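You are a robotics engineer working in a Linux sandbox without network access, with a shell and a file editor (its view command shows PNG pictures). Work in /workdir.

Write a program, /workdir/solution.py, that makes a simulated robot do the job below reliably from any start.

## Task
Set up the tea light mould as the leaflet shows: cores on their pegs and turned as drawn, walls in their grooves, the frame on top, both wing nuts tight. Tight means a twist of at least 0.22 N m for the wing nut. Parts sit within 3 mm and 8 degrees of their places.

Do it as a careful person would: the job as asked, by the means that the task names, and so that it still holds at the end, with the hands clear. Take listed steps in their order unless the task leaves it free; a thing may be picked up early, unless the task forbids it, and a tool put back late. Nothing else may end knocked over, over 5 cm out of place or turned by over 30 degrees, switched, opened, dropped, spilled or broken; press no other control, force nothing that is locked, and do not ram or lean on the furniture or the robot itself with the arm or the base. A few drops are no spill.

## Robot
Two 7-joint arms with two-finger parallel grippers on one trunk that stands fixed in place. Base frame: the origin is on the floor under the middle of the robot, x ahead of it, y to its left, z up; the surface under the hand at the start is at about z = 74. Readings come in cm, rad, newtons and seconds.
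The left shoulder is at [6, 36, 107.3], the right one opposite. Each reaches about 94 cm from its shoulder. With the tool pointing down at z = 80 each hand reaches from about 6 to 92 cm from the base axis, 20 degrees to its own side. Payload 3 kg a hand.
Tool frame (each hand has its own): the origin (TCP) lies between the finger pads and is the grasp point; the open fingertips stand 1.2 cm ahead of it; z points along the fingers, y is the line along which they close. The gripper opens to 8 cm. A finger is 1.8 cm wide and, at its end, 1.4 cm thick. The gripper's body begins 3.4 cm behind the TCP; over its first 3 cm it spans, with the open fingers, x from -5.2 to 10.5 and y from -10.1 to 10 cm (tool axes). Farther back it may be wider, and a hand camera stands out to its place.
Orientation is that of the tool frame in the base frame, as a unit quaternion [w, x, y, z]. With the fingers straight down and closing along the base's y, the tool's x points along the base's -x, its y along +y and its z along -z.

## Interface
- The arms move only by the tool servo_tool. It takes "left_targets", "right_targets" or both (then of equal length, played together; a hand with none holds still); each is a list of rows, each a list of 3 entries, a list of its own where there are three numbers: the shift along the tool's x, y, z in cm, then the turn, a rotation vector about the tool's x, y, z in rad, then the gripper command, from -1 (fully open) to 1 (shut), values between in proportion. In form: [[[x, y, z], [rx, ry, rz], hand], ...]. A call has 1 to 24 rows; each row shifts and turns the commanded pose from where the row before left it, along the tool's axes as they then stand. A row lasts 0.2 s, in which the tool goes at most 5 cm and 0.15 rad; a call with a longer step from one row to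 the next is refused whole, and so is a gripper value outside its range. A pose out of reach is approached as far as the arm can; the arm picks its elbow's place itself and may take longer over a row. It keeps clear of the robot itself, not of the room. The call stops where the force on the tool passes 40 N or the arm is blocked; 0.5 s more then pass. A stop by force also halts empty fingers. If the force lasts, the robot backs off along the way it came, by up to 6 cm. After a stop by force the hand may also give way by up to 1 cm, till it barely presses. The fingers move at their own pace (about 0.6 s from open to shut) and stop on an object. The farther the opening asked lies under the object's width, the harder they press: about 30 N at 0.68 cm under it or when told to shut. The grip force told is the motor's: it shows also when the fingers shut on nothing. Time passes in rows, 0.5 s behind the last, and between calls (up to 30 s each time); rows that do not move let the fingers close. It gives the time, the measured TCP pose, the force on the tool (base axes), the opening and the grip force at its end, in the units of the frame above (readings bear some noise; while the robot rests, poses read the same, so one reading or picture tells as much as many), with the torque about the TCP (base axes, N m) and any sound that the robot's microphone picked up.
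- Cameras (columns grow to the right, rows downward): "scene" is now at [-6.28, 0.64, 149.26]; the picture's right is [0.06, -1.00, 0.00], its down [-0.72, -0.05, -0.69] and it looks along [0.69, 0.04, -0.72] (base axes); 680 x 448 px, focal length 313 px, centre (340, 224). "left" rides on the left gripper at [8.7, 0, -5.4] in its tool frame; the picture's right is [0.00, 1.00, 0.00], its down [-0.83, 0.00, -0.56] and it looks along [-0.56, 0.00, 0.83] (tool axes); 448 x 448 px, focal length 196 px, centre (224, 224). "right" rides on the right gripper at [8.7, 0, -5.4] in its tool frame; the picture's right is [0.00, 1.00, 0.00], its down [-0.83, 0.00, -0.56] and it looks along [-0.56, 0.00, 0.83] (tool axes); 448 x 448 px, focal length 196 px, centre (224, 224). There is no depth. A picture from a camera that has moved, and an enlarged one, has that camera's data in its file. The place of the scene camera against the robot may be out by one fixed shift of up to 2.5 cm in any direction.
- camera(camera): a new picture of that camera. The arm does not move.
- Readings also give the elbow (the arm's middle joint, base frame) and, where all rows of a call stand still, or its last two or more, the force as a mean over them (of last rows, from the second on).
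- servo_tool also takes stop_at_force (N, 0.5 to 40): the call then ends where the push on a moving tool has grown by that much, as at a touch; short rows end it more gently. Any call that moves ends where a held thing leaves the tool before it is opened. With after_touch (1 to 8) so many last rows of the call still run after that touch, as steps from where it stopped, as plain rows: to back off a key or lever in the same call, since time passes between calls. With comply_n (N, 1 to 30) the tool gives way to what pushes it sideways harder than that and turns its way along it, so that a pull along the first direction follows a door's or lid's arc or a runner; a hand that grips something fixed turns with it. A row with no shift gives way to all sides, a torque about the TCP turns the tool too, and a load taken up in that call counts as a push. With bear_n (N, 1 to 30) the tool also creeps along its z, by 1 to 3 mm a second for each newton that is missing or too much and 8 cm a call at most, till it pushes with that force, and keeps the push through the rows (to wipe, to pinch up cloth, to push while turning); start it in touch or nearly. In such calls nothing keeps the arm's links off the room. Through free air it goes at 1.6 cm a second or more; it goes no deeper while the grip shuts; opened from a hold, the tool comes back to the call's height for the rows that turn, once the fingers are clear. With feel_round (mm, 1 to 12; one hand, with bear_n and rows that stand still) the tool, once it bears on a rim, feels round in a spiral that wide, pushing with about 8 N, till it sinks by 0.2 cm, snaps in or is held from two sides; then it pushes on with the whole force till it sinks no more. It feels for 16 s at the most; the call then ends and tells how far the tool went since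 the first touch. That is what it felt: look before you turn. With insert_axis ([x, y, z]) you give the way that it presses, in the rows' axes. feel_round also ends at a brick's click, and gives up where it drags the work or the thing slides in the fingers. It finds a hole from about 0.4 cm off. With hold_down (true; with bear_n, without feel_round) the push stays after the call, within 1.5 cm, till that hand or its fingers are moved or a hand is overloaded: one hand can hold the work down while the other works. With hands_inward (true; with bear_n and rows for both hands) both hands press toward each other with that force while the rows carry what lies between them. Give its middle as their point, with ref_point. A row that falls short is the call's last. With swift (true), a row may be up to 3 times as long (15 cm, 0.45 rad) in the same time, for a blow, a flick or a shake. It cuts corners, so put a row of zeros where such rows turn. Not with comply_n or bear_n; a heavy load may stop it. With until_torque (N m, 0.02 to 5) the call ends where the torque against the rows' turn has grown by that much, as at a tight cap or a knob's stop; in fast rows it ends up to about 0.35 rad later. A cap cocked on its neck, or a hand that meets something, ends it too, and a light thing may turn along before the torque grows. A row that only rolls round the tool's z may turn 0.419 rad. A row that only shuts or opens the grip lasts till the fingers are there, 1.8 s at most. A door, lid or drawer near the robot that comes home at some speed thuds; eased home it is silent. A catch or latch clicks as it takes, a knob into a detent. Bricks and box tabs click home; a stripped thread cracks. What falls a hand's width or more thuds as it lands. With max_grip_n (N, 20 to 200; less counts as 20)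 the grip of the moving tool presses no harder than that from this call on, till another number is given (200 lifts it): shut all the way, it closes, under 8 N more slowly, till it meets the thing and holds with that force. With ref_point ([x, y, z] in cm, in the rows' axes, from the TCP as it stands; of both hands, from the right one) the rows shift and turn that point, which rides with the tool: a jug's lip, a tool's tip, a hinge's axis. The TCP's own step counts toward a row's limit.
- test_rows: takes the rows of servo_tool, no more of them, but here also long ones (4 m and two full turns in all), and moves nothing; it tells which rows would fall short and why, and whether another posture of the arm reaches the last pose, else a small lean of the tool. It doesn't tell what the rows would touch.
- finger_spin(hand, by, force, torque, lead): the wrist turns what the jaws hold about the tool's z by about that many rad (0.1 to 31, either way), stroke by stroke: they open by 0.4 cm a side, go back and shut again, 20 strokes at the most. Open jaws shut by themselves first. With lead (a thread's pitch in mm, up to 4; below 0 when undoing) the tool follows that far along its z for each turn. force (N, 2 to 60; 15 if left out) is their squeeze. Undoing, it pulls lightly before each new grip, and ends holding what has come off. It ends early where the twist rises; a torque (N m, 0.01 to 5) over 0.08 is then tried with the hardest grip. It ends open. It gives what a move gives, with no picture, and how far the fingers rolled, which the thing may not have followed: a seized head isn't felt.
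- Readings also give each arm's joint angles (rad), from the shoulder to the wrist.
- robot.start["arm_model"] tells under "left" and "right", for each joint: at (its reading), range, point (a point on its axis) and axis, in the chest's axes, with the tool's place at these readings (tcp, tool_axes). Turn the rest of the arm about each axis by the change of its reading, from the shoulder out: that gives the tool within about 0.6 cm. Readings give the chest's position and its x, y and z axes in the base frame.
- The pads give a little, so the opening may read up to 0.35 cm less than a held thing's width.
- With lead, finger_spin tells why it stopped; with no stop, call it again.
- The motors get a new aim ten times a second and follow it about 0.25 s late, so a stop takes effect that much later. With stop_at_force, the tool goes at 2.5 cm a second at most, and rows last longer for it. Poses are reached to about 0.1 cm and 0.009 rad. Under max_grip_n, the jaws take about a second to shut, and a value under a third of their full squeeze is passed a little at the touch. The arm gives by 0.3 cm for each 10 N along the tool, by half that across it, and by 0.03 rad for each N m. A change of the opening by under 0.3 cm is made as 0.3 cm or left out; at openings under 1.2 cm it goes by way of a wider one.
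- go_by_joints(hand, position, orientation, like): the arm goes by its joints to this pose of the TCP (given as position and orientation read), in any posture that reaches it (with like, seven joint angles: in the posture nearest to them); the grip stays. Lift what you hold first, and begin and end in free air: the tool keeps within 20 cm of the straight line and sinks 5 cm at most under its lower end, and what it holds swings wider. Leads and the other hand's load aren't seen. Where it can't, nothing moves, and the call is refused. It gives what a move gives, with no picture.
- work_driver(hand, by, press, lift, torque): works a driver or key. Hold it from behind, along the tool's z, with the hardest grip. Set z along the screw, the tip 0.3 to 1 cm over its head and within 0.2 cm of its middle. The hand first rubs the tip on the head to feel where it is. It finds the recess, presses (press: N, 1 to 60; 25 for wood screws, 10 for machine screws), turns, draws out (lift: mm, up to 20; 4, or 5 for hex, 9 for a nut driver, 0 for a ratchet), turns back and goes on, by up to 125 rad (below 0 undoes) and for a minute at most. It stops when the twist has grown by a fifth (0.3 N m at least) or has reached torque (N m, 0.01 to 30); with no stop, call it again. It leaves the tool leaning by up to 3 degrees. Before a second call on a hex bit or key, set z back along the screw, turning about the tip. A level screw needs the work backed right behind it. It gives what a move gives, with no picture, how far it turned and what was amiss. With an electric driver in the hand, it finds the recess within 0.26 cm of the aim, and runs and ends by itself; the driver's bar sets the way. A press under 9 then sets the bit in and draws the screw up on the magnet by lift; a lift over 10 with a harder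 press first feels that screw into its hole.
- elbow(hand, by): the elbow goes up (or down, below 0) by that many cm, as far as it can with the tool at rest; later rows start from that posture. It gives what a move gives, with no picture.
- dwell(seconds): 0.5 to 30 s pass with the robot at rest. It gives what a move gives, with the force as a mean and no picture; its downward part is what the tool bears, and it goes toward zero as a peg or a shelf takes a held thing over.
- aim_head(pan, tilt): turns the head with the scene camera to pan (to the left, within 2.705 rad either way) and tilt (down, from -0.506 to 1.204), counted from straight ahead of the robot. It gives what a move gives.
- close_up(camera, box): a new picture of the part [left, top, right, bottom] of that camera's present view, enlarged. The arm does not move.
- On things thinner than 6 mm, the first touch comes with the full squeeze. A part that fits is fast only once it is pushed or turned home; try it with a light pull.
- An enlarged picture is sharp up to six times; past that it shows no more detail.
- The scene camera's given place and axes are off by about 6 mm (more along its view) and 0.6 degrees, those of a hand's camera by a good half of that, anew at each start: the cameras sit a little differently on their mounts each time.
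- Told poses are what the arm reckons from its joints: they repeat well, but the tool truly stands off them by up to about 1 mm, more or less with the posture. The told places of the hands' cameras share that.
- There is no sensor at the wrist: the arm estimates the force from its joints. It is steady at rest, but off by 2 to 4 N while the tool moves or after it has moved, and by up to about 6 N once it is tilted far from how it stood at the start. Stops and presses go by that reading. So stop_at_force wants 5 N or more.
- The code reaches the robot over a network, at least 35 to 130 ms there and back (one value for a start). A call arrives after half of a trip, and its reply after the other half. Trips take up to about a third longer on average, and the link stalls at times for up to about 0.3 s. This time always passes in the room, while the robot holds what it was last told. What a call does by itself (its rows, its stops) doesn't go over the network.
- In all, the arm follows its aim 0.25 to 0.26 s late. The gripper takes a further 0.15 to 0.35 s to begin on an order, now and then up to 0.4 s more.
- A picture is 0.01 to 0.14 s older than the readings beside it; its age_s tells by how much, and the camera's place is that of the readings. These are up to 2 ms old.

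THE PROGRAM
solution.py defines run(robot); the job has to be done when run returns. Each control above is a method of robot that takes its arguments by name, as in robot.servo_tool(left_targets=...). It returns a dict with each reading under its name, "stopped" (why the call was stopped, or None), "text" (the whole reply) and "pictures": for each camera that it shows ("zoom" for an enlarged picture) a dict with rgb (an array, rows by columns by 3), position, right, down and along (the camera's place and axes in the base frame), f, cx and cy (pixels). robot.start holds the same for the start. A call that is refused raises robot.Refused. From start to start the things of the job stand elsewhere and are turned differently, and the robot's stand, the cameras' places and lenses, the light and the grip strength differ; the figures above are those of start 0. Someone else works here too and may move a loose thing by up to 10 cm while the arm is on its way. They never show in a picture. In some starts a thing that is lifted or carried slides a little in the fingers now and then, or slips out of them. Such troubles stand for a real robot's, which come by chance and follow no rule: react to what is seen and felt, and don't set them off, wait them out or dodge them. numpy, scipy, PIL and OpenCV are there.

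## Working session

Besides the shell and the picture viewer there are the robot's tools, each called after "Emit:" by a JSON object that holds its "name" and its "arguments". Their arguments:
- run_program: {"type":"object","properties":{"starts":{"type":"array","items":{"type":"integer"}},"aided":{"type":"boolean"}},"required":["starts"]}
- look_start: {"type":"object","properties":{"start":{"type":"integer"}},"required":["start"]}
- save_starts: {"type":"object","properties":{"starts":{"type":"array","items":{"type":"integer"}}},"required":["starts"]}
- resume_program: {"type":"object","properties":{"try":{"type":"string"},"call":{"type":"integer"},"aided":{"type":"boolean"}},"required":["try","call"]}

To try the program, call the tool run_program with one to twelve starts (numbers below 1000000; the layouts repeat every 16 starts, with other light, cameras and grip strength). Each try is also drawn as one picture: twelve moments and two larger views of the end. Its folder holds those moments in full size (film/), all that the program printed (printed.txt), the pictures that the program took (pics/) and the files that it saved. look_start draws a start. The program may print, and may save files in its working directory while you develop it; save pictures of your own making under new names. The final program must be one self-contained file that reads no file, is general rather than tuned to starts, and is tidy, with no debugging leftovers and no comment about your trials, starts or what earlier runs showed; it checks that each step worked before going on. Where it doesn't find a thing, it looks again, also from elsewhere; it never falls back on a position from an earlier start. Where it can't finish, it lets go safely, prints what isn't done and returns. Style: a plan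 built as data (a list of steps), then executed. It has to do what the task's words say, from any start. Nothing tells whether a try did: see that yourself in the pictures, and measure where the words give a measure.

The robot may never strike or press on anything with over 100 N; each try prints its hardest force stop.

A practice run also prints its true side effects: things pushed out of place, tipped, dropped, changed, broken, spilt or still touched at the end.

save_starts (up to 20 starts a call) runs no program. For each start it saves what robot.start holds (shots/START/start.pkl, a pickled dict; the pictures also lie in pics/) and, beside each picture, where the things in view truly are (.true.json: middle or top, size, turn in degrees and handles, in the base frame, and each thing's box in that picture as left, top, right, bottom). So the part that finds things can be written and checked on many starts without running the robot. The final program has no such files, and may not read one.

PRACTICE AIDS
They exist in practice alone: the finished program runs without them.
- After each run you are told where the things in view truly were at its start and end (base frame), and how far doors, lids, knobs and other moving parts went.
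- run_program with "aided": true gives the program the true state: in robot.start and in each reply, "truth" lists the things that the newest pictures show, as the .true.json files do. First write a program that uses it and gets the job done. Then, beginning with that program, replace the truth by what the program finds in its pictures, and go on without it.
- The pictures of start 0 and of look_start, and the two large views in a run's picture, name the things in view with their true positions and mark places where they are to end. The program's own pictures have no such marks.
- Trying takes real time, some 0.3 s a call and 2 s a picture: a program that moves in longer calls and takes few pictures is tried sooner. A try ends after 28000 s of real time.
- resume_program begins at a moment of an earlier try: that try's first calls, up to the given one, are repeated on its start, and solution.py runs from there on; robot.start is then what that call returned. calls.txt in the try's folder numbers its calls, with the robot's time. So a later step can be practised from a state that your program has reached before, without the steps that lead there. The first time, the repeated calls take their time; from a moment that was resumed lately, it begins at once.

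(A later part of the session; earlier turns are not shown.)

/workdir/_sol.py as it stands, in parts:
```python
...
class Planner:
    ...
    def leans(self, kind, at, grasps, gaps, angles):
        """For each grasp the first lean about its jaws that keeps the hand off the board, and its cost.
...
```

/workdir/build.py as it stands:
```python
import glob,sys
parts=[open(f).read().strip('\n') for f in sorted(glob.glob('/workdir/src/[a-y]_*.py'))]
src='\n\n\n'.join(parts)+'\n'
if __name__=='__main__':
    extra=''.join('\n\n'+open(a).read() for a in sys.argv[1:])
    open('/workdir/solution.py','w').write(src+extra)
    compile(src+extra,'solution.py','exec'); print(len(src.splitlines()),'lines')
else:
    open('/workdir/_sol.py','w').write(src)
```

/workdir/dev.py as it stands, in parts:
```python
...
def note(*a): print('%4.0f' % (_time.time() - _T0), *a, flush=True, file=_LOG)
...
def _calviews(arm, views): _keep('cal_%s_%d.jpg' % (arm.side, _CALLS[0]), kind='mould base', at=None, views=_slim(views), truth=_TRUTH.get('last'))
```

```bash
cd /workdir && cat src/c_vision.py && sed -n '/def straighten/,/def roll(/p' src/e_arm.py
```

```text
# ---------------------------------------------------------------- pictures

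# Colours as (log red / green, log blue / green), in light and in shade.
SHADES = [("purple", 0.1, 0.29), ("wood", 0.11, -0.2), ("grey", 0.01, 0.02), ("wood", 0.2, -0.45),
          ("pink", 0.36, 0.14), ("pink", 0.8, 0.2), ("blue", -0.4, 0.36), ("blue", -1.0, 0.5),
          ("yellow", 0.08, -0.7), ("yellow", 0.25, -1.4), ("green", -0.45, -0.2),
          ("orange", 0.55, -0.55)]


def chroma(rgb):
    return np.log((rgb[..., [0, 2]] + 4) / (rgb[..., 1:2] + 4))


def colour_cast(picture):
    """The shift of a camera's colours that shows most of the board, the table and grey at once."""
    seen = chroma(cv2.GaussianBlur(np.asarray(picture["rgb"], np.float32), (0, 0), 1)).reshape(-1, 2)
    shifts, score = np.linspace(-0.305, 0.305, 62), 0
    for (_, a, b), width in zip(SHADES, (2, 3, 5)):
        counts = np.histogram2d(*seen.T, bins=(shifts + a, shifts + b))[0]
        score = score + np.log(cv2.GaussianBlur(counts, (0, 0), width) + 1)
    return shifts[list(np.unravel_index(score.argmax(), score.shape))] + 0.005


def in_sight(eye, points, bodies, grow=0.0):
    """Which of the points none of the bodies hides."""
    clear = np.ones(len(points), bool)
    if len(points):
        middle = points.mean(0)
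        size = np.linalg.norm(points - middle, axis=1).max() + grow
        for solid, at in bodies:
            way, to = middle - eye, apply(at, solid.middle) - eye
            if np.linalg.norm(to - way * np.clip(to @ way / (way @ way), 0, 1)) < size + solid.radius:
                back = inverse(at)
                clear &= ~solid.hides(apply(back, eye), apply(back, points), grow)
    return clear


class Thing:
    """Something of a known kind at a pose in the room."""

    def __init__(self, kind, at):
        self.kind, self.pose, self.examined = kind, at, False
        self.forget_socket()

    def forget_socket(self):
        """A core that looks alike from several sides may hide its socket in any of these turns."""
        self.socket_seen = len(self.kind.variants) <= 2

    @property
    def middle(self):
        return apply(self.pose, self.kind.pivot)

    @property
    def skin(self):
        return apply(self.pose, self.kind.solid.skin)

    @property
    def body(self):
        return self.kind.solid, self.pose


class Assembly:
    """Things taken as one shape, in the axes of the first, that is matched like a kind."""

    def __init__(self, things):
        first = things[0]
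        self.bodies = [(t.kind.solid, inverse(first.pose) @ t.pose) for t in things]
        self.middle, self.colour, self.shiny = first.kind.solid.middle, first.kind.colour, False
        self.solid, self.seen = self, []

    def edges(self, eye):
        """As those of a solid; they are worked out anew only for an eye well away from earlier ones."""
        for known, edges in self.seen:
            if np.linalg.norm(known - eye) < 2.5:
                return edges
        found = []
        for body in self.bodies:
            solid, at = body
            p, m, outline, marked = solid.edges(apply(inverse(at), eye))
            keep = in_sight(eye, apply(at, p), [b for b in self.bodies if b is not body], 0.08)
            found.append((apply(at, p)[keep], m[keep] @ at[:3, :3].T, outline[keep], marked[keep]))
        self.seen.append((eye, [np.concatenate(v) for v in zip(*found)]))
        return self.seen[-1][1]


class View:
    """A picture with its camera's pose, and the bodies known to stand in front of the camera."""

    def __init__(self, picture, cast, mount=np.eye(4), bodies=()):
        self.rgb = np.asarray(picture["rgb"], np.float32)
        axes = np.c_[picture["right"], picture["down"], picture["along"]]
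        self.told = pose(picture["position"], Rotation.from_matrix(axes).as_matrix())
        self.pose = self.told @ mount
        self.f, self.centre = picture["f"], np.array([picture["cx"], picture["cy"]]) - 0.5
        self.size = np.array(self.rgb.shape[1::-1])
        self.bodies = list(bodies)
        self.blurs, self.drawn = {}, {}
        smooth = self.blurred(0.7)
        colours = chroma(smooth) - np.float32(cast)
        self.shade = np.argmin([np.sum((colours - np.float32(s[1:])) ** 2, -1) for s in SHADES], axis=0)
        self.shade[smooth.min(-1) > 240] = [s[0] for s in SHADES].index("grey")
        self.lit = smooth.max(-1) > 25

    @property
    def eye(self):
        return self.pose[:3, 3]

    def blurred(self, sigma):
        sigma = 2 ** (round(2 * np.log2(sigma)) / 2)
        if sigma not in self.blurs:
            self.blurs[sigma] = cv2.GaussianBlur(self.rgb, (0, 0), sigma)
        return self.blurs[sigma]

    def mask(self, colour):
        return np.array([s[0] == colour for s in SHADES])[self.shade] & self.lit

    def project(self, points):
        """Pixels of the points, and the pixels to a cm there (0 behind the camera)."""
        local = apply(inverse(self.pose), points)
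        scale = self.f / np.maximum(local[..., 2], 0.5)
        return self.centre + local[..., :2] * scale[..., None], scale * (local[..., 2] > 0.5)

    def shows(self, points, border=0):
        uv, scale = self.project(points)
        return (scale > 0) & np.all((uv >= border) & (uv <= self.size - 1 - border), axis=-1)

    def sample(self, image, points):
        """The image at the points, 0 where they lie outside it."""
        u, v = np.clip(self.project(points)[0].round(), 0, self.size - 1).astype(int).T
        return image[v, u] * self.shows(points)

    def onto(self, pixels, height):
        """Where the pixels' rays meet a level plane."""
        rays = np.c_[(pixels - self.centre) / self.f, np.ones(len(pixels))] @ self.pose[:3, :3].T
        return self.eye + rays * (height - self.eye[2]) / np.minimum(rays[:, 2:], -1e-3)

    def silhouette(self, bodies, grow=0.0):
        image = np.zeros(self.rgb.shape[:2], np.uint8)
        for solid, at in bodies:
            for piece in solid.pieces:
                uv, scale = self.project(apply(at, piece))
                if scale.any():
                    hull = cv2.convexHull(np.round(16 * uv.clip(-5000, 5000)).astype(np.int32))
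                    cv2.fillConvexPoly(image, hull, 1, shift=4)
                    if grow:
                        width = int(np.clip(2 * grow * np.median(scale), 1, 60))
                        cv2.polylines(image, [hull], True, 1, width, shift=4)
        return image > 0

    def known_edges(self, things):
        """The pixels near the edges that the things show."""
        key = b"".join(t.pose.tobytes() for t in things)
        if key not in self.drawn:
            image = np.zeros(self.rgb.shape[:2], np.uint8)
            for thing in things:
                points = apply(thing.pose, thing.kind.solid.edges(apply(inverse(thing.pose), self.eye))[0])
                points = points[self.shows(points)]
                points = points[self.clear(points, [t.body for t in things if t is not thing], 0)]
                for uv, scale in zip(*self.project(points)):
                    cv2.circle(image, tuple(uv.round().astype(int).tolist()), int(2 + 0.16 * scale), 1, -1)
            self.drawn = {key: image > 0}
        return self.drawn[key]

    def clear(self, points, others=(), grow=0.08):
        return in_sight(self.eye, points, self.bodies + list(others), grow)


# ---------------------------------------------------------------- fitting shapes to pictures


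class Edges:
    """The edges of a posed solid in a view, each point matched with the nearest step in colour.

    miss is how far (cm) each point must move along its normal to lie on that step.
    """

    def __init__(self, view, solid, at, reach, others=()):
        p, m, outline, marked = solid.edges(apply(inverse(at), view.eye))
        p, m = apply(at, p), m @ at[:3, :3].T
        uv, scale = view.project(p)
        span = np.maximum(reach * scale, 2.0)
        keep = view.shows(p, span[:, None])
        keep[keep] = view.clear(p[keep], others)
        p, m, uv, scale, span = (v[keep] for v in (p, m, uv, scale, span))
        self.p, self.m, self.scale, self.outline, self.marked = p, m, scale, outline[keep], marked[keep]
        self.miss, self.found = np.zeros(len(p)), np.zeros(len(p), bool)
        if not len(p):
            return
        across = (m @ view.pose[:3, :3])[:, :2]
        slant, across = np.linalg.norm(across, axis=1), unit(across)
        k = np.linspace(-1.25, 1.25, 31)
        sigma = max(0.7, np.median(span) / 12)
        profile = 0
        for aside in (-1.5, 0, 1.5):
            middle = uv + aside * across[:, ::-1] * (1, -1)
            xy = (middle[:, None] + across[:, None] * np.outer(span, k)[..., None]).astype(np.float32)
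            profile = profile + cv2.remap(view.blurred(sigma), xy, None, cv2.INTER_CUBIC,
                                          borderMode=cv2.BORDER_REPLICATE) / 3
        slope = np.linalg.norm(profile[:, 2:] - profile[:, :-2], axis=2) * 6 / span[:, None]
        peak = (slope[:, 1:-1] > slope[:, :-2]) & (slope[:, 1:-1] >= slope[:, 2:])
        score = np.sqrt(slope[:, 1:-1]) * peak * np.exp(-1.2 * k[2:-2] ** 2)
        j, i = score.argmax(1) + 1, np.arange(len(p))
        a, b, c = slope[i, j - 1], slope[i, j], slope[i, j + 1]
        self.miss = (k[j + 1] + (a - c) / np.minimum(a - 2 * b + c, -1e-6) / 24) * span * slant / scale
        self.found = (score.max(1) > 0) & (b * max(1, sigma) > 5)

    @property
    def support(self):
        return self.found * np.exp(-(self.miss / np.hypot(0.05, 0.8 / self.scale)) ** 2)


def spread(across, up, tilt, yaw):
    """How sure a pose is beforehand, as a weight for each of its six steps."""
    return np.diag(1 / np.array([across, across, up, tilt, tilt, yaw]) ** 2)


def fit(solid, at, views, weights, reaches, others=(), prior=None, mount=None):
    """The pose that lays the solid's edges on the pictures' edges, kept near the prior one.

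    Given the mount of the views' camera, this is corrected too and returned after the pose.
    """
    centred = pose(solid.middle)
    prior = at if prior is None else prior
    for reach in reaches:
        rows, misses, sure = [], [], []
        for view in views:
            e = Edges(view, solid, at, reach, others)
            p, m = e.p[e.found], e.m[e.found]
            own = m @ view.pose[:3, :3]
            rows.append(np.c_[m, np.cross(p - apply(at, solid.middle), m),
                              -own, np.cross(own, apply(inverse(view.pose), p))])
            misses.append(e.miss[e.found])
            sure.append(0.3 / (0.02 ** 2 + 1 / e.scale[e.found] ** 2))
        count = 6 if mount is None else 12
        A, miss, sure = np.vstack(rows)[:, :count], np.concatenate(misses), np.concatenate(sure)
        W = np.diag(np.r_[np.zeros(6), [4.0] * 3, [1e4] * 3])[:count, :count]
        W[:6, :6] = weights
        off = difference(at @ centred, prior @ centred)
        if mount is not None:
            off = np.r_[off, difference(mount, np.eye(4))]
        step = np.zeros(count)
        for _ in range(5):
            w = sure / (1 + ((miss - A @ step) / (0.4 * reach)) ** 2) ** 2
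            step = np.linalg.solve(A.T @ (A * w[:, None]) + W, A.T @ (w * miss) - W @ off)
        at = nudged(at @ centred, step[:6]) @ inverse(centred)
        if mount is not None:
            mount = mount @ pose(step[6:9], turn(step[9:]))
            for view in views:
                view.pose = view.told @ mount
    return at if mount is None else (at, mount)


class Match:
    """How well a kind at a pose agrees with the views."""

    def __init__(self, kind, at, views, others=()):
        self.pose = at
        support, marks, filled = [], [], []
        for view in views:
            e = Edges(view, kind.solid, at, 0.1, others)
            support.append(e.support)
            marks.append(e.support[e.marked])
            inner = e.p[e.outline] - e.m[e.outline] * np.maximum(0.12, 1.5 / e.scale[e.outline, None])
            filled.append(view.sample(view.mask(kind.colour), inner))
        support, marks, filled = (np.concatenate(v) for v in (support, marks, filled))
        self.edges = support.sum() / (len(support) + 10)
        self.colour = filled.sum() / (len(filled) + 5)
        self.evidence = np.sum(support - 0.4) + 4 * np.sum(marks - 0.5)
        self.marks = marks.sum() / (len(marks) + 3)
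        self.score = self.edges * (0.5 + 0.5 * max(self.colour, 0.6 * kind.shiny))


def outline_slopes(view, colour, things, near, step):
    """Maps of the rims of a colour's patches that the known things leave unexplained.

    The first holds the rim's outward normal as a complex number. Where the colour tells nothing, in
    front of known things of that colour, the second holds the squared normal of any edge.
    """
    mask = cv2.morphologyEx(view.mask(colour).astype(np.float32), cv2.MORPH_OPEN, np.ones((3, 3)))
    sigma = np.clip(0.7 * step * view.project(near)[1], 0.8, 20)
    soft = cv2.GaussianBlur(mask, (0, 0), sigma)
    slope = cv2.Sobel(soft, -1, 1, 0) + 1j * cv2.Sobel(soft, -1, 0, 1)
    hand = view.silhouette(view.bodies, grow=0.5 * step + 0.1)
    hand |= view.silhouette([t.body for t in things if t.kind is LEAFLET and colour == "grey"], grow=1.5)
    blind = view.silhouette([t.body for t in things if t.kind.colour == colour], grow=0.5 * step + 0.1)
    bright = np.log(view.blurred(1.0).sum(-1) + 30)
    edge = cv2.Sobel(bright, -1, 1, 0) + 1j * cv2.Sobel(bright, -1, 0, 1)
    edge = edge ** 2 / (np.abs(edge) ** 2 + 0.04) * ~view.known_edges(things)
    edge = cv2.GaussianBlur(np.dstack([edge.real, edge.imag]), (0, 0), sigma) @ [1, 1j] * max(1, 0.5 * sigma)
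    edge *= (blind & ~hand) / (1 + np.abs(edge))
    maps = [-slope * sigma * 0.31 * ~(blind | hand)] + [1.5 * edge] * bool(edge.any())
    return [np.pad(m.astype(np.complex64), 1) for m in maps]


def sweep(solid, poses, offsets, views, slopes, count=48):
    """For each pose and each offset from it, how well the outline lies on the maps' rims."""
    parallel = np.sum(np.abs(solid.t @ solid.t.T) > 0.99, axis=1)
    draw = np.random.default_rng(0).exponential(size=len(parallel)) * parallel ** 0.7
    pick = np.argsort(draw + 1e6 * solid.marked)[:6 * count]
    p, t, n1, n2 = solid.p[pick], solid.t[pick], solid.n1[pick], solid.n2[pick]
    total = np.zeros((len(poses), len(offsets)), np.float32)
    for view, maps in zip(views, slopes):
        shifts = (offsets @ view.pose[:3, :3]).astype(np.float32)
        for first in range(0, len(poses), 32):
            seen = inverse(view.pose) @ poses[first:first + 32]
            sight = inverse(seen)[:, None, :3, 3] - p
            outline = (np.sum(sight * n1, -1) > 0) != (np.sum(sight * n2, -1) > 0)
            k = np.argsort(~outline, axis=1, kind="stable")[:, :count]
            m = np.cross(t[k], np.take_along_axis(sight, k[..., None], 1))
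            m *= np.sign(np.sum(m * (n1 + n2)[k], -1, keepdims=True))
            m = unit((m @ np.swapaxes(seen[:, :3, :3], 1, 2))[..., :2]) @ [1, -1j]
            used = np.take_along_axis(outline, k, 1)
            share = used / (used.sum(1, keepdims=True) + 1)
            local = apply(seen, p[k]).astype(np.float32)
            x, y, z = (local[..., i, None] + shifts[:, i] for i in range(3))
            scale = np.float32(view.f) / np.maximum(z, 0.5)
            u = np.clip(x * scale + np.float32(view.centre[0] + 1.5), 0, view.size[0] + 1).astype(np.int32)
            v = np.clip(y * scale + np.float32(view.centre[1] + 1.5), 0, view.size[1] + 1).astype(np.int32)
            pixels = v * (view.size[0] + 2) + u
            for power, image in enumerate(maps, 1):
                normals = (share * m ** power).astype(np.complex64)
                total[first:first + 32] += (normals[:, None] @ image.ravel()[pixels])[:, 0].real
    return total


def lattice(*halves, step):
    axes = [np.arange(-round(h / step), round(h / step) + 1) * step for h in halves]
    return np.array(list(itertools.product(*axes)))


def resting_turns(kind, step):
    """The kind's rests at every heading, so finely that no corner is farther off than the step."""
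    count = int(np.ceil(2 * np.pi * kind.solid.radius / step / 12)) * 12
    turns = np.array([turn(2 * np.pi * k / count * Z) @ R for R in kind.rests for k in range(count)])
    return turns[distinct(turns, kind.alike[:, :3, :3], 1.2 * np.pi / count)]


def best_poses(kind, poses, offsets, scores, count):
    """The best scoring poses that are not the same over again, with their scores."""
    found = []
    for i in np.argsort(-scores.max(1))[:30 * count]:
        at = shifted(poses[i], offsets[scores[i].argmax()])
        if len(found) < count and all(mismatch(kind, at, other) > 0.9 for other, _ in found):
            found.append((at, scores[i].max()))
    return found


def mismatch(kind, A, B, turns=None):
    """How far the kind's corners lie apart at most between two poses, up to its symmetry."""
    corners = box(*np.c_[kind.solid.low, kind.solid.high].ravel())
    turns = kind.alike if turns is None else turns
    return np.linalg.norm(apply(A @ turns, corners) - apply(B, corners), axis=-1).max(-1).min()


def jostled(kind, at, width, count):
    """Poses turned at random about the pivot, so that the corners move by about the width."""
    half = (kind.solid.high - kind.solid.low) / 2
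    vectors = CHANCE.normal(size=(count, 3)) * width / np.hypot(np.roll(half, 1), np.roll(half, 2))
    return at @ pose(kind.pivot, turn(vectors)) @ pose(-kind.pivot)


def refined(kind, at, views, others, weights, reach=0.35, prior=None):
    reaches = [r for r in (0.7, 0.5, 0.35, 0.25, 0.17, 0.12, 0.08) if r <= reach]
    at = fit(kind.solid, at, views, weights, reaches, others, prior)
    return Match(kind, at, views, others)


def tracked(kind, at, views, others, weights, moves=(), enough=0.84):
    """The match of a thing that should be near the pose.

    If that is poor, the moves give other starts, from the best pose so far and from the given one.
    """
    best = max((refined(kind, at, views, others, weights, reach) for reach in (0.17, 0.5)),
               key=lambda m: m.edges)
    for origin, move in itertools.product((best.pose, at), moves):
        if best.edges < enough:
            match = refined(kind, move @ origin, views, others, weights, 0.25)
            best = match if match.edges > best.edges + 0.03 else best
    return best


def strays(axes, steps):
    """Moves in the room by the steps, which are shifts and turns in the given axes, least first."""
    steps = sorted(steps, key=np.count_nonzero)
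    return [axes @ pose(step[:3], turn(step[3:])) @ inverse(axes) for step in steps if any(step)]


def polished(kind, match, views, others, weights):
    """A long wall has so many like edges that a fair match may be askew, or the wrong way round."""
    for _ in range(3 * (kind is WALL)):
        if match.edges < 0.84:
            steps = [way * step for step in np.diag((0.35, 0.3, 0.3, 0.12, 0.025, 0.025)) for way in (1, -1)]
            starts = [match.pose] + [move @ match.pose for move in strays(match.pose @ pose(kind.pivot), steps)]
            best = max((refined(kind, at @ side, views, others, weights, 0.25) for at in starts
                        for side in kind.variants), key=lambda m: m.edges)
            if best.edges < match.edges + 0.02:
                break
            match = best
    return match


def best_variant(kind, at, views, others, like):
    """Of the poses with this outline, the one whose details the views bear out.

    Where they do not tell, it is the one most like the given pose.
    """
    matches = [Match(kind, at @ v, views, others) for v in kind.alike]
    return max(matches, key=lambda m: m.evidence - apart(m.pose, like)[1])
    def straighten(self):
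        """Brings the elbow back on top, from where it has wandered, with the tool where it is."""
        q, reached = self.solve(self.aim[None], margin=0)
        count = int(np.abs(q[0] - self.joints).max() / 0.25 + 0.2) * reached[0]
        x, y, z, w = Rotation.from_matrix(self.aim[:3, :3]).as_quat().tolist()
        for like in np.linspace(self.joints, q[0], count + 1)[1:]:
            with contextlib.suppress(self.robot.Refused):
                self.call("go_by_joints", hand=self.side, position=self.aim[:3, 3].tolist(),
                          orientation=[w, x, y, z], like=like.tolist())
            self.check_load()

    def press(self, force, rub=(), **options):
        """Creeps straight down till the tool bears with the force, and rubs along by the given shifts."""
        rows = [[(shift @ self.tool[:3, :3]).tolist(), [0, 0, 0], self.order] for shift in [0 * Z] * 5 + list(rub)]
        self.call("servo_tool", **{self.side + "_targets": rows}, bear_n=force,
                  insert_axis=(-self.tool[2, :3]).tolist(), **options)
        self.aim = self.tool
        self.check_load()

    def roll(self, angle, step=0.4, **options):
```

```bash
cd /workdir && python3 - <<'E'
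s=open('build.py').read()
s=s.replace("    open('/workdir/solution.py','w')","    if not extra: src=''.join(l for l in src.splitlines(True) if not l.strip().startswith(('note(','_calviews(')))\n    open('/workdir/solution.py','w')")
open('build.py','w').write(s)
E
python3 build.py && grep -n "note\|_calv" solution.py; awk 'length>120{print FILENAME": "FNR": "length}' solution.py; python3 -m pyflakes solution.py 2>&1 | head; cp solution.py final_v1.py; python3 build.py dev.py dev_run.py; df -h /workdir | tail -1; du -sh runs
```

```text
2538 lines
solution.py: 1999: 121
solution.py: 2166: 121
python3.13: No module named pyflakes
2542 lines
/dev/vda        252G   13G   69G  16% /
11G	runs
```

Emit:
{"name": "run_program", "arguments": {"starts": [210,211,213,214,215,216,217,221,222,223,209,208], "aided": false}}

```text
start 210: the program ran to its end; ended at 1547 s after 923 calls; force stops 0; side effects: none; picture: runs/041_start210/film.png
truly, at the start (base frame, cm): mould base middle [51.6, 0.8, 78.8], turned -89.0 degrees; star core middle [38.9, -34.3, 76.1], turned 137.0 degrees; heart core middle [56.4, 40.6, 76.1], turned 89.0 degrees; hexagon core middle [45.3, -36.9, 76.1], turned 8.0 degrees; grooved wall middle [64.5, 15.3, 77.0], turned -55.0 degrees; grooved wall middle [59.0, -40.1, 77.0], turned 105.0 degrees; cross wall middle [30.8, 20.8, 74.5], turned -157.0 degrees; cross wall middle [61.6, 35.6, 76.8], turned -150.0 degrees; cross wall middle [61.8, -20.5, 76.8], turned 144.0 degrees; cross wall middle [66.5, -10.6, 76.8], turned 144.0 degrees; clamp frame middle [39.8, 0.6, 75.3], turned -89.0 degrees; wing nut middle [44.5, 25.0, 75.5], turned -64.0 degrees; wing nut middle [50.1, -41.8, 74.6], turned -44.0 degrees; work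 board middle [51.6, 0.8, 74.4], turned -89.0 degrees; mould leaflet middle [84.5, -10.5, 87.3], turned -85.0 degrees
truly, at the end (base frame, cm): mould base middle [51.5, 0.6, 78.8], turned -90.0 degrees; star core middle [51.7, 6.6, 77.7], turned -90.0 degrees; heart core middle [51.5, 0.6, 77.7], turned -90.0 degrees; hexagon core middle [51.5, -5.4, 77.7], turned 90.0 degrees; grooved wall middle [54.6, 0.6, 78.1], turned 90.0 degrees; grooved wall middle [48.4, 0.6, 78.1], turned -90.0 degrees; cross wall middle [51.5, -8.4, 78.4], turned -90.0 degrees; cross wall middle [51.6, 9.6, 78.4], turned -90.0 degrees; cross wall middle [51.5, 3.6, 78.4], turned 90.0 degrees; cross wall middle [51.5, -2.4, 78.4], turned 90.0 degrees; clamp frame middle [51.5, 0.6, 80.9], turned -90.0 degrees; wing nut middle [51.5, 12.5, 82.4], turned -16.0 degrees; wing nut middle [51.5, -11.3, 82.4], turned -97.0 degrees
The mould is set up.

start 211: the program ran to its end; ended at 1609 s after 1004 calls; force stops 0; side effects: none; picture: runs/041_start211/film.png
truly, at the start (base frame, cm): mould base middle [54.8, 3.0, 78.8], turned -90.0 degrees; star core middle [65.2, -0.7, 76.1], turned -21.0 degrees; heart core middle [66.1, 20.1, 76.1], turned -89.0 degrees; hexagon core middle [42.6, -21.6, 76.1], turned 159.0 degrees; grooved wall middle [49.0, 41.9, 77.0], turned 144.0 degrees; grooved wall middle [56.5, -37.1, 77.0], turned 19.0 degrees; cross wall middle [61.0, 37.6, 76.8], turned -149.0 degrees; cross wall middle [58.1, 21.5, 76.8], turned 105.0 degrees; cross wall middle [49.6, -15.2, 76.8], turned -35.0 degrees; cross wall middle [70.0, -6.1, 76.8], turned -88.0 degrees; clamp frame middle [43.0, 2.9, 75.3], turned -90.0 degrees; wing nut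 middle [66.0, 29.6, 75.5], turned 1.0 degrees; wing nut middle [57.9, -17.5, 75.5], turned -121.0 degrees; work board middle [54.8, 3.0, 74.4], turned -90.0 degrees; mould leaflet middle [91.9, 9.4, 87.3], turned -100.0 degrees
truly, at the end (base frame, cm): mould base middle [55.8, 2.9, 78.8], turned -89.0 degrees; star core middle [55.8, -3.1, 77.7], turned 91.0 degrees; heart core middle [55.8, 2.9, 77.7], turned 92.0 degrees; hexagon core middle [55.7, 8.8, 77.7], turned 91.0 degrees; grooved wall middle [52.7, 2.8, 78.1], turned -89.0 degrees; grooved wall middle [58.9, 2.9, 78.1], turned 91.0 degrees; cross wall middle [55.6, 11.8, 78.4], turned -89.0 degrees; cross wall middle [56.0, -6.1, 78.4], turned 91.0 degrees; cross wall middle [55.9, -0.2, 78.4], turned 91.0 degrees; cross wall middle [55.7, 5.9, 78.4], turned 91.0 degrees; clamp frame middle [53.4, 2.8, 80.9], turned -90.0 degrees; wing nut middle [66.0, 29.6, 75.5], turned 1.0 degrees; wing nut middle [57.9, -17.5, 75.5], turned -121.0 degrees
Trouble: the hexagon core is not where it was.
Trouble: the clamp frame slipped out of the fingers.
Trouble: the grooved wall is not in its place.
Trouble: the cross wall is not in its place.
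Trouble: the grooved wall is not in its place.
Trouble: the cross wall is not where it was.
Trouble: the cross wall is not where it was.
Trouble: the cross wall is not where it was.
Trouble: the cross wall is not where it was.
Trouble: the cross wall is not where it was.
Trouble: the cross wall is not where it was.
Trouble: the cross wall is not where it was.
Trouble: a cross wall is not in sight.
Trouble: the cross wall is not where it was.
Not done: first cross wall in its grooves; frame on top; first wing nut on its stud; second wing nut on its stud; both wing nuts tight.

start 213: the program ran to its end; ended at 1407 s after 906 calls; force stops 0; side effects: none; picture: runs/041_start213/film.png
truly, at the start (base frame, cm): mould base middle [65.6, 0.0, 78.8], turned -90.0 degrees; star core middle [77.1, -7.8, 76.1], turned -111.0 degrees; heart core middle [74.6, 8.0, 76.1], turned 1.0 degrees; hexagon core middle [69.0, -37.9, 76.1], turned 145.0 degrees; grooved wall middle [66.0, 39.1, 77.0], turned -32.0 degrees; grooved wall middle [53.7, -31.9, 77.0], turned 87.0 degrees; cross wall middle [69.1, 21.9, 76.8], turned -108.0 degrees; cross wall middle [56.1, 21.0, 76.8], turned 119.0 degrees; cross wall middle [76.0, -19.9, 76.8], turned -46.0 degrees; cross wall middle [64.3, -27.7, 76.8], turned 27.0 degrees; clamp frame middle [53.8, 0.0, 75.3], turned -90.0 degrees; wing nut middle [48.6, 22.0, 75.5], turned -52.0 degrees; wing nut middle [69.5, -28.3, 75.5], turned -117.0 degrees; work board middle [65.6, 0.0, 74.4], turned -90.0 degrees
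truly, at the end (base frame, cm): mould base middle [65.4, -0.2, 78.8], turned -91.0 degrees; star core middle [65.7, 5.8, 77.7], turned -91.0 degrees; heart core middle [65.5, -0.2, 77.7], turned -92.0 degrees; hexagon core middle [65.3, -6.2, 77.7], turned 88.0 degrees; grooved wall middle [62.3, -0.1, 78.1], turned -91.0 degrees; grooved wall middle [68.5, -0.3, 78.1], turned 89.0 degrees; cross wall middle [65.3, -9.2, 78.4], turned 88.0 degrees; cross wall middle [65.5, 2.8, 78.4], turned 88.0 degrees; cross wall middle [65.3, -3.2, 78.4], turned 88.0 degrees; cross wall middle [65.7, 8.8, 78.4], turned -92.0 degrees; clamp frame middle [65.4, -0.2, 80.9], turned -91.0 degrees; wing nut middle [65.7, 11.7, 82.4], turned 55.0 degrees; wing nut middle [65.2, -12.1, 82.4], turned 68.0 degrees
Trouble: the star core is not where it was.
The mould is set up.

start 214: the program ran to its end; ended at 1805 s after 1056 calls; force stops 0; side effects: none; picture: runs/041_start214/film.png
truly, at the start (base frame, cm): mould base middle [48.3, 3.3, 78.8], turned -89.0 degrees; star core middle [63.9, 1.6, 76.1], turned -6.0 degrees; heart core middle [57.8, 25.8, 76.1], turned -61.0 degrees; hexagon core middle [27.3, -6.9, 75.3], turned 85.0 degrees; grooved wall middle [49.8, 34.8, 77.0], turned 1.0 degrees; grooved wall middle [55.9, -27.2, 77.0], turned 172.0 degrees; cross wall middle [46.4, 40.5, 76.8], turned 109.0 degrees; cross wall middle [34.7, 38.1, 76.8], turned -48.0 degrees; cross wall middle [38.4, -31.2, 76.8], turned -69.0 degrees; cross wall middle [28.8, -14.2, 74.5], turned 6.0 degrees; clamp frame middle [36.5, 3.1, 75.3], turned -89.0 degrees; wing nut middle [61.2, 19.5, 75.5], turned -102.0 degrees; wing nut middle [59.8, 10.7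, 75.5], turned 125.0 degrees; work board middle [48.3, 3.3, 74.4], turned -89.0 degrees; mould leaflet middle [78.9, 1.9, 87.3], turned -90.0 degrees
truly, at the end (base frame, cm): mould base middle [48.2, 3.5, 78.8], turned -89.0 degrees; star core middle [48.2, 9.5, 77.7], turned -89.0 degrees; heart core middle [48.2, 3.4, 77.7], turned -89.0 degrees; hexagon core middle [48.3, -2.5, 77.7], turned -90.0 degrees; grooved wall middle [45.1, 3.4, 78.1], turned -89.0 degrees; grooved wall middle [51.3, 3.5, 78.1], turned 91.0 degrees; cross wall middle [48.1, 6.5, 78.4], turned -89.0 degrees; cross wall middle [48.0, 12.5, 78.4], turned 91.0 degrees; cross wall middle [48.2, 0.5, 78.4], turned -89.0 degrees; cross wall middle [48.4, -5.5, 78.4], turned 91.0 degrees; clamp frame middle [48.2, 3.4, 80.9], turned -89.0 degrees; wing nut middle [48.4, -8.4, 82.4], turned 17.0 degrees; wing nut middle [48.0, 15.4, 82.4], turned -11.0 degrees
Trouble: the mould base is not where it was.
Trouble: the mould base is not where it was.
Trouble: the mould base is not where it was.
The mould is set up.

start 215: the program ran to its end; ended at 1699 s after 999 calls; force stops 0; side effects: none; picture: runs/041_start215/film.png
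truly, at the start (base frame, cm): mould base middle [56.2, 4.9, 78.8], turned -92.0 degrees; star core middle [38.9, -14.7, 76.1], turned -155.0 degrees; heart core middle [64.4, 44.1, 76.1], turned 151.0 degrees; hexagon core middle [64.0, -14.0, 76.1], turned 128.0 degrees; grooved wall middle [64.3, 30.8, 77.0], turned -162.0 degrees; grooved wall middle [59.1, -25.0, 77.0], turned 15.0 degrees; cross wall middle [72.1, 4.6, 76.8], turned -120.0 degrees; cross wall middle [64.5, 21.4, 76.8], turned -6.0 degrees; cross wall middle [72.1, -11.3, 76.8], turned -64.0 degrees; cross wall middle [75.0, -4.2, 74.9], turned 179.0 degrees; clamp frame middle [44.4, 5.2, 75.3], turned -92.0 degrees; wing nut middle [72.9, 14.3, 75.5], turned -99.0 degrees; wing nut middle [42.6, -29.1, 75.5], turned -85.0 degrees; work board middle [56.2, 4.9, 74.4], turned -92.0 degrees; mould leaflet middle [91.9, 12.1, 87.3], turned -103.0 degrees
truly, at the end (base frame, cm): mould base middle [56.2, 4.9, 78.8], turned -92.0 degrees; star core middle [56.6, 10.9, 77.7], turned -92.0 degrees; heart core middle [56.2, 4.9, 77.7], turned -92.0 degrees; hexagon core middle [56.0, -1.1, 77.7], turned 88.0 degrees; grooved wall middle [59.3, 4.8, 78.1], turned 88.0 degrees; grooved wall middle [53.1, 5.0, 78.1], turned 88.0 degrees; cross wall middle [56.1, 1.9, 78.4], turned 87.0 degrees; cross wall middle [56.3, 7.9, 78.4], turned -92.0 degrees; cross wall middle [56.6, 13.9, 78.4], turned -92.0 degrees; cross wall middle [55.9, -4.1, 78.4], turned 88.0 degrees; clamp frame middle [56.2, 4.9, 80.9], turned -92.0 degrees; wing nut middle [56.7, 16.8, 82.4], turned 40.0 degrees; wing nut middle [55.7, -7.0, 82.4], turned 176.0 degrees
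Trouble: the grooved wall slipped out of the fingers.
Trouble: a wing nut is not down on the frame.
The mould is set up.

start 216: the program ran to its end; ended at 1364 s after 841 calls; force stops 0; side effects: none; picture: runs/041_start216/film.png
truly, at the start (base frame, cm): mould base middle [52.9, 4.3, 78.8], turned -93.0 degrees; star core middle [34.1, -11.8, 75.9], turned 153.0 degrees; heart core middle [51.8, 23.9, 76.1], turned -133.0 degrees; hexagon core middle [56.1, -33.5, 76.1], turned -129.0 degrees; grooved wall middle [63.4, 17.8, 77.0], turned -85.0 degrees; grooved wall middle [48.0, -27.9, 77.0], turned -79.0 degrees; cross wall middle [61.0, 31.1, 76.8], turned 71.0 degrees; cross wall middle [53.2, 41.9, 76.8], turned -151.0 degrees; cross wall middle [58.4, -16.7, 76.8], turned -14.0 degrees; cross wall middle [35.8, -21.6, 76.8], turned 24.0 degrees; clamp frame middle [41.1, 5.0, 75.3], turned -93.0 degrees; wing nut middle [39.2, 38.4, 75.5], turned -40.0 degrees; wing nut middle [67.1, -1.5, 75.5], turned -85.0 degrees; work board middle [52.9, 4.3, 74.4], turned -93.0 degrees; mould leaflet middle [85.2, -9.4, 87.3], turned -95.0 degrees
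truly, at the end (base frame, cm): mould base middle [52.7, 4.3, 78.8], turned -95.0 degrees; star core middle [53.4, 10.3, 77.7], turned -94.0 degrees; heart core middle [52.7, 4.3, 77.7], turned -94.0 degrees; hexagon core middle [52.3, -1.6, 77.7], turned -95.0 degrees; grooved wall middle [49.6, 4.6, 78.1], turned -94.0 degrees; grooved wall middle [55.8, 4.1, 78.1], turned 86.0 degrees; cross wall middle [52.5, 1.4, 78.4], turned -94.0 degrees; cross wall middle [53.5, 13.3, 78.4], turned -95.0 degrees; cross wall middle [53.0, 7.3, 78.4], turned -95.0 degrees; cross wall middle [52.0, -4.6, 78.4], turned 85.0 degrees; clamp frame middle [52.7, 4.4, 80.9], turned -95.0 degrees; wing nut middle [51.8, -7.5, 82.4], turned 25.0 degrees; wing nut middle [53.7, 16.2, 82.4], turned -4.0 degrees
The mould is set up.

start 217: the program ran to its end; ended at 1443 s after 862 calls; force stops 0; side effects: none; picture: runs/041_start217/film.png
truly, at the start (base frame, cm): mould base middle [60.4, 8.1, 78.8], turned 63.0 degrees; star core middle [32.1, -9.5, 75.4], turned -87.0 degrees; heart core middle [37.6, 31.3, 76.1], turned -77.0 degrees; hexagon core middle [42.8, -30.0, 76.1], turned -78.0 degrees; grooved wall middle [43.3, 38.4, 77.0], turned 1.0 degrees; grooved wall middle [55.1, -21.5, 77.0], turned -13.0 degrees; cross wall middle [62.3, 40.9, 76.8], turned 177.0 degrees; cross wall middle [58.5, 34.1, 76.8], turned -117.0 degrees; cross wall middle [56.8, -31.0, 76.8], turned 60.0 degrees; cross wall middle [67.5, -8.5, 76.8], turned -88.0 degrees; clamp frame middle [39.9, 7.4, 75.3], turned -90.0 degrees; wing nut middle [45.3, 45.6, 75.5], turned -128.0 degrees; wing nut middle [48.0, -12.6, 75.5], turned -108.0 degrees; mould leaflet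 middle [83.8, 16.3, 87.3], turned -92.0 degrees; work board middle [51.7, 7.4, 74.4], turned -90.0 degrees
truly, at the end (base frame, cm): mould base middle [60.1, 8.0, 78.8], turned 63.0 degrees; star core middle [57.3, 2.7, 77.7], turned 63.0 degrees; heart core middle [60.1, 8.0, 77.7], turned 64.0 degrees; hexagon core middle [62.9, 13.4, 77.7], turned -117.0 degrees; grooved wall middle [62.9, 6.6, 78.1], turned 63.0 degrees; grooved wall middle [57.4, 9.4, 78.1], turned -117.0 degrees; cross wall middle [56.1, 0.0, 78.4], turned -116.0 degrees; cross wall middle [61.5, 10.7, 78.4], turned 64.0 degrees; cross wall middle [64.2, 16.0, 78.4], turned -116.0 degrees; cross wall middle [58.8, 5.3, 78.4], turned -117.0 degrees; clamp frame middle [60.1, 8.0, 80.9], turned -117.0 degrees; wing nut middle [65.5, 18.6, 82.4], turned -9.0 degrees; wing nut middle [54.7, -2.6, 82.4], turned 33.0 degrees
The mould is set up.

start 221: the program ran to its end; ended at 1399 s after 895 calls; force stops 0; side effects: none; picture: runs/041_start221/film.png
truly, at the start (base frame, cm): mould base middle [53.7, -3.1, 78.8], turned -82.0 degrees; star core middle [50.7, -38.1, 76.1], turned 69.0 degrees; heart core middle [33.6, 29.2, 76.1], turned -10.0 degrees; hexagon core middle [63.2, -26.2, 76.1], turned 0.0 degrees; grooved wall middle [47.3, 36.6, 77.0], turned -32.0 degrees; grooved wall middle [43.8, -40.3, 77.0], turned -78.0 degrees; cross wall middle [64.3, 20.9, 76.8], turned 14.0 degrees; cross wall middle [53.8, 18.2, 76.8], turned -149.0 degrees; cross wall middle [65.7, -12.8, 76.8], turned 43.0 degrees; cross wall middle [56.8, -27.7, 76.8], turned -69.0 degrees; clamp frame middle [37.4, 5.2, 75.3], turned -97.0 degrees; wing nut middle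 [47.9, 21.8, 75.5], turned -115.0 degrees; wing nut middle [66.4, -21.6, 75.5], turned 176.0 degrees; work board middle [50.1, 0.2, 74.4], turned -90.0 degrees
truly, at the end (base frame, cm): mould base middle [53.6, -3.3, 78.8], turned -82.0 degrees; star core middle [52.9, 2.7, 77.7], turned -82.0 degrees; heart core middle [53.6, -3.3, 77.7], turned -82.0 degrees; hexagon core middle [54.5, -9.2, 77.7], turned 98.0 degrees; grooved wall middle [56.7, -2.9, 78.1], turned 98.0 degrees; grooved wall middle [50.6, -3.8, 78.1], turned -82.0 degrees; cross wall middle [54.9, -12.2, 78.4], turned 98.0 degrees; cross wall middle [54.1, -6.3, 78.4], turned 98.0 degrees; cross wall middle [53.3, -0.3, 78.4], turned 98.0 degrees; cross wall middle [52.4, 5.6, 78.4], turned 98.0 degrees; clamp frame middle [53.6, -3.3, 80.9], turned -82.0 degrees; wing nut middle [55.3, -15.1, 82.4], turned -169.0 degrees; wing nut middle [52.0, 8.5, 82.4], turned 89.0 degrees
The mould is set up.

start 222: the program ran to its end; ended at 1551 s after 921 calls; force stops 0; side effects: none; picture: runs/041_start222/film.png
truly, at the start (base frame, cm): mould base middle [47.3, -9.3, 78.8], turned 87.0 degrees; star core middle [57.1, 4.4, 76.1], turned 151.0 degrees; heart core middle [40.8, 23.2, 76.1], turned 96.0 degrees; hexagon core middle [57.7, -8.3, 76.1], turned 113.0 degrees; grooved wall middle [45.4, 42.0, 77.0], turned 33.0 degrees; grooved wall middle [56.2, -33.9, 77.0], turned -81.0 degrees; cross wall middle [57.3, 40.3, 76.8], turned 175.0 degrees; cross wall middle [60.5, 18.7, 76.8], turned 129.0 degrees; cross wall middle [45.6, -28.9, 76.8], turned 116.0 degrees; cross wall middle [38.8, -35.0, 76.8], turned -151.0 degrees; clamp frame middle [34.8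, 3.9, 75.3], turned -91.0 degrees; wing nut middle [59.3, 29.0, 75.5], turned 113.0 degrees; wing nut middle [64.3, -12.8, 74.7], turned -132.0 degrees; work board middle [46.6, 3.6, 74.4], turned -91.0 degrees; mould leaflet middle [79.0, 15.0, 87.3], turned -82.0 degrees
truly, at the end (base frame, cm): mould base middle [47.2, -9.3, 78.8], turned 87.0 degrees; star core middle [46.7, -15.3, 77.7], turned 87.0 degrees; heart core middle [47.2, -9.3, 77.7], turned 87.0 degrees; hexagon core middle [47.5, -3.3, 77.7], turned -93.0 degrees; grooved wall middle [50.3, -9.5, 78.1], turned 87.0 degrees; grooved wall middle [44.1, -9.1, 78.1], turned -93.0 degrees; cross wall middle [46.7, -18.3, 78.4], turned -93.0 degrees; cross wall middle [47.0, -12.3, 78.4], turned 87.0 degrees; cross wall middle [47.3, -6.3, 78.4], turned -93.0 degrees; cross wall middle [47.7, -0.3, 78.4], turned 87.0 degrees; clamp frame middle [47.1, -9.3, 80.9], turned -93.0 degrees; wing nut middle [46.5, -21.2, 82.4], turned -174.0 degrees; wing nut middle [47.8, 2.5, 82.4], turned 47.0 degrees
The mould is set up.

start 223: the program ran to its end; ended at 2553 s after 1577 calls; force stops 0; side effects: none; picture: runs/041_start223/film.png
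truly, at the start (base frame, cm): mould base middle [61.6, 4.3, 78.8], turned -92.0 degrees; star core middle [44.5, -26.1, 76.1], turned 20.0 degrees; heart core middle [62.9, 43.0, 76.1], turned 148.0 degrees; hexagon core middle [57.1, -19.5, 76.1], turned -65.0 degrees; grooved wall middle [71.2, 30.0, 77.0], turned -165.0 degrees; grooved wall middle [62.8, -35.7, 77.0], turned 103.0 degrees; cross wall middle [71.5, 2.5, 76.8], turned -177.0 degrees; cross wall middle [78.0, 0.5, 76.8], turned -8.0 degrees; cross wall middle [74.0, -6.8, 76.8], turned -120.0 degrees; cross wall middle [73.3, -30.0, 76.8], turned 37.0 degrees; clamp frame middle [49.8, 4.7, 75.3], turned -92.0 degrees; wing nut middle [54.1, 27.9, 75.5], turned 53.0 degrees; wing nut middle [79.1, -15.8, 74.7], turned 157.0 degrees; work board middle [61.6, 4.3, 74.4], turned -92.0 degrees
truly, at the end (base frame, cm): mould base middle [61.5, 4.7, 78.8], turned -92.0 degrees; star core middle [61.8, 10.8, 77.7], turned -92.0 degrees; heart core middle [61.5, 4.7, 77.7], turned -92.0 degrees; hexagon core middle [61.3, -1.3, 77.7], turned 88.0 degrees; grooved wall middle [64.6, 4.6, 78.1], turned 88.0 degrees; grooved wall middle [58.4, 4.9, 78.1], turned -92.0 degrees; cross wall middle [61.6, 7.7, 78.4], turned -92.0 degrees; cross wall middle [61.8, 13.7, 78.4], turned 87.0 degrees; cross wall middle [61.5, 1.7, 78.4], turned -92.0 degrees; cross wall middle [61.2, -4.2, 78.4], turned 88.0 degrees; clamp frame middle [61.5, 4.7, 80.9], turned -92.0 degrees; wing nut middle [61.9, 16.6, 82.4], turned 71.0 degrees; wing nut middle [61.2, -7.2, 82.4], turned 102.0 degrees
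Trouble: the mould base is not where it was.
Trouble: the grooved wall is not in its place.
Trouble: the cross wall is not in its place.
Trouble: the grooved wall is not in its place.
Trouble: the wing nut is not where it was.
The mould is set up.

start 209: the program ran to its end; ended at 2064 s after 1271 calls; force stops 0; side effects: none; picture: runs/041_start209/film.png
truly, at the start (base frame, cm): mould base middle [51.2, 9.8, 78.8], turned -90.0 degrees; star core middle [60.6, 5.6, 76.1], turned -142.0 degrees; heart core middle [53.3, 38.5, 76.1], turned 87.0 degrees; hexagon core middle [54.2, -33.3, 75.3], turned -141.0 degrees; grooved wall middle [38.7, 44.6, 77.0], turned -54.0 degrees; grooved wall middle [39.9, -24.5, 77.0], turned 148.0 degrees; cross wall middle [59.3, 27.3, 76.8], turned 150.0 degrees; cross wall middle [33.1, 31.4, 76.6], turned -69.0 degrees; cross wall middle [56.0, -12.8, 76.8], turned -36.0 degrees; cross wall middle [43.8, -11.6, 76.8], turned -162.0 degrees; clamp frame middle [39.4, 9.8, 75.3], turned -90.0 degrees; wing nut middle [49.1, 50.0, 75.5], turned -31.0 degrees; wing nut middle [67.4, 1.8, 75.5], turned 110.0 degrees; work board middle [51.2, 9.8, 74.4], turned -90.0 degrees
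truly, at the end (base frame, cm): mould base middle [51.3, 10.5, 78.8], turned -91.0 degrees; star core middle [51.1, 4.5, 77.7], turned 89.0 degrees; heart core middle [51.3, 10.6, 77.7], turned 89.0 degrees; hexagon core middle [51.4, 16.6, 77.7], turned -91.0 degrees; grooved wall middle [54.4, 10.5, 78.1], turned 89.0 degrees; grooved wall middle [48.2, 10.6, 78.1], turned -91.0 degrees; cross wall middle [51.4, 13.5, 78.4], turned -91.0 degrees; cross wall middle [51.5, 19.5, 78.4], turned -91.0 degrees; cross wall middle [51.1, 1.5, 78.4], turned 89.0 degrees; cross wall middle [51.3, 7.5, 78.4], turned 89.0 degrees; clamp frame middle [51.3, 10.5, 80.9], turned 89.0 degrees; wing nut middle [51.1, -1.4, 82.4], turned -127.0 degrees; wing nut middle [51.5, 22.4, 82.4], turned 129.0 degrees
Trouble: the star core was not between the fingers as meant.
Trouble: the grooved wall is not where it was.
Trouble: the grooved wall is not in its place.
Trouble: the grooved wall is not in its place.
Trouble: a wing nut is not down on the frame.
Trouble: the wing nut is not where it was.
Trouble: the wing nut is not where it was.
Trouble: the wing nut is not where it was.
The mould is set up.

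start 208: the program ran to its end; ended at 969 s after 508 calls; force stops 0; side effects: tea hexagon on the floor; picture: runs/041_start208/film.png
truly, at the start (base frame, cm): mould base middle [76.6, 14.8, 78.8], turned -89.0 degrees; star core middle [56.2, -14.4, 76.1], turned -103.0 degrees; heart core middle [65.1, 6.3, 76.1], turned 27.0 degrees; hexagon core middle [47.6, -16.0, 76.1], turned -161.0 degrees; grooved wall middle [72.4, 41.7, 77.0], turned 21.0 degrees; grooved wall middle [72.8, -30.7, 77.0], turned -60.0 degrees; cross wall middle [51.8, 5.0, 76.8], turned -179.0 degrees; cross wall middle [51.0, 45.6, 76.8], turned 55.0 degrees; cross wall middle [68.8, -0.5, 76.8], turned 19.0 degrees; cross wall middle [71.7, -6.7, 76.8], turned -91.0 degrees; clamp frame middle [55.7, 16.1, 75.3], turned -5.0 degrees; wing nut middle [45.7, 35.8, 75.5], turned -167.0 degrees; wing nut middle [60.6, -20.1, 75.5], turned 19.0 degrees; work board middle [63.3, 10.0, 74.4], turned -89.0 degrees
truly, at the end (base frame, cm): mould base middle [76.6, 14.8, 78.8], turned -89.0 degrees; star core middle [76.7, 20.8, 77.7], turned -89.0 degrees; heart core middle [76.7, 14.8, 77.7], turned -90.0 degrees; hexagon core middle [60.5, -12.1, 1.3], turned 179.0 degrees; grooved wall middle [72.4, 41.7, 77.0], turned 21.0 degrees; grooved wall middle [72.8, -30.7, 77.0], turned -60.0 degrees; cross wall middle [51.8, 5.0, 76.8], turned -179.0 degrees; cross wall middle [51.0, 45.6, 76.8], turned 55.0 degrees; cross wall middle [68.8, -0.5, 76.8], turned 19.0 degrees; cross wall middle [71.7, -6.7, 76.8], turned -91.0 degrees; clamp frame middle [55.7, 16.1, 75.3], turned -5.0 degrees; wing nut middle [45.7, 35.8, 75.5], turned -167.0 degrees; wing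 nut middle [60.6, -20.1, 75.5], turned 19.0 degrees
Trouble: the hexagon core slipped out of the fingers.
Trouble: the hexagon core is not where it was.
Trouble: a hexagon core is not in sight.
Trouble: a hexagon core is not in sight.
Trouble: a hexagon core is not in sight.
Trouble: a hexagon core is not in sight.
Trouble: a hexagon core is not in sight.
Trouble: a hexagon core is not in sight.
Trouble: a hexagon core is not in sight.
Trouble: a hexagon core is not in sight.
Trouble: a hexagon core is not in sight.
Trouble: a hexagon core is not in sight.
Trouble: a hexagon core is not in sight.
Not done: hexagon core on its peg; back wall in its groove; front wall in its groove; second cross wall in its grooves; third cross wall in its grooves; first cross wall in its grooves; fourth cross wall in its grooves; frame on top; first wing nut on its stud; second wing nut on its stud; both wing nuts tight.
```

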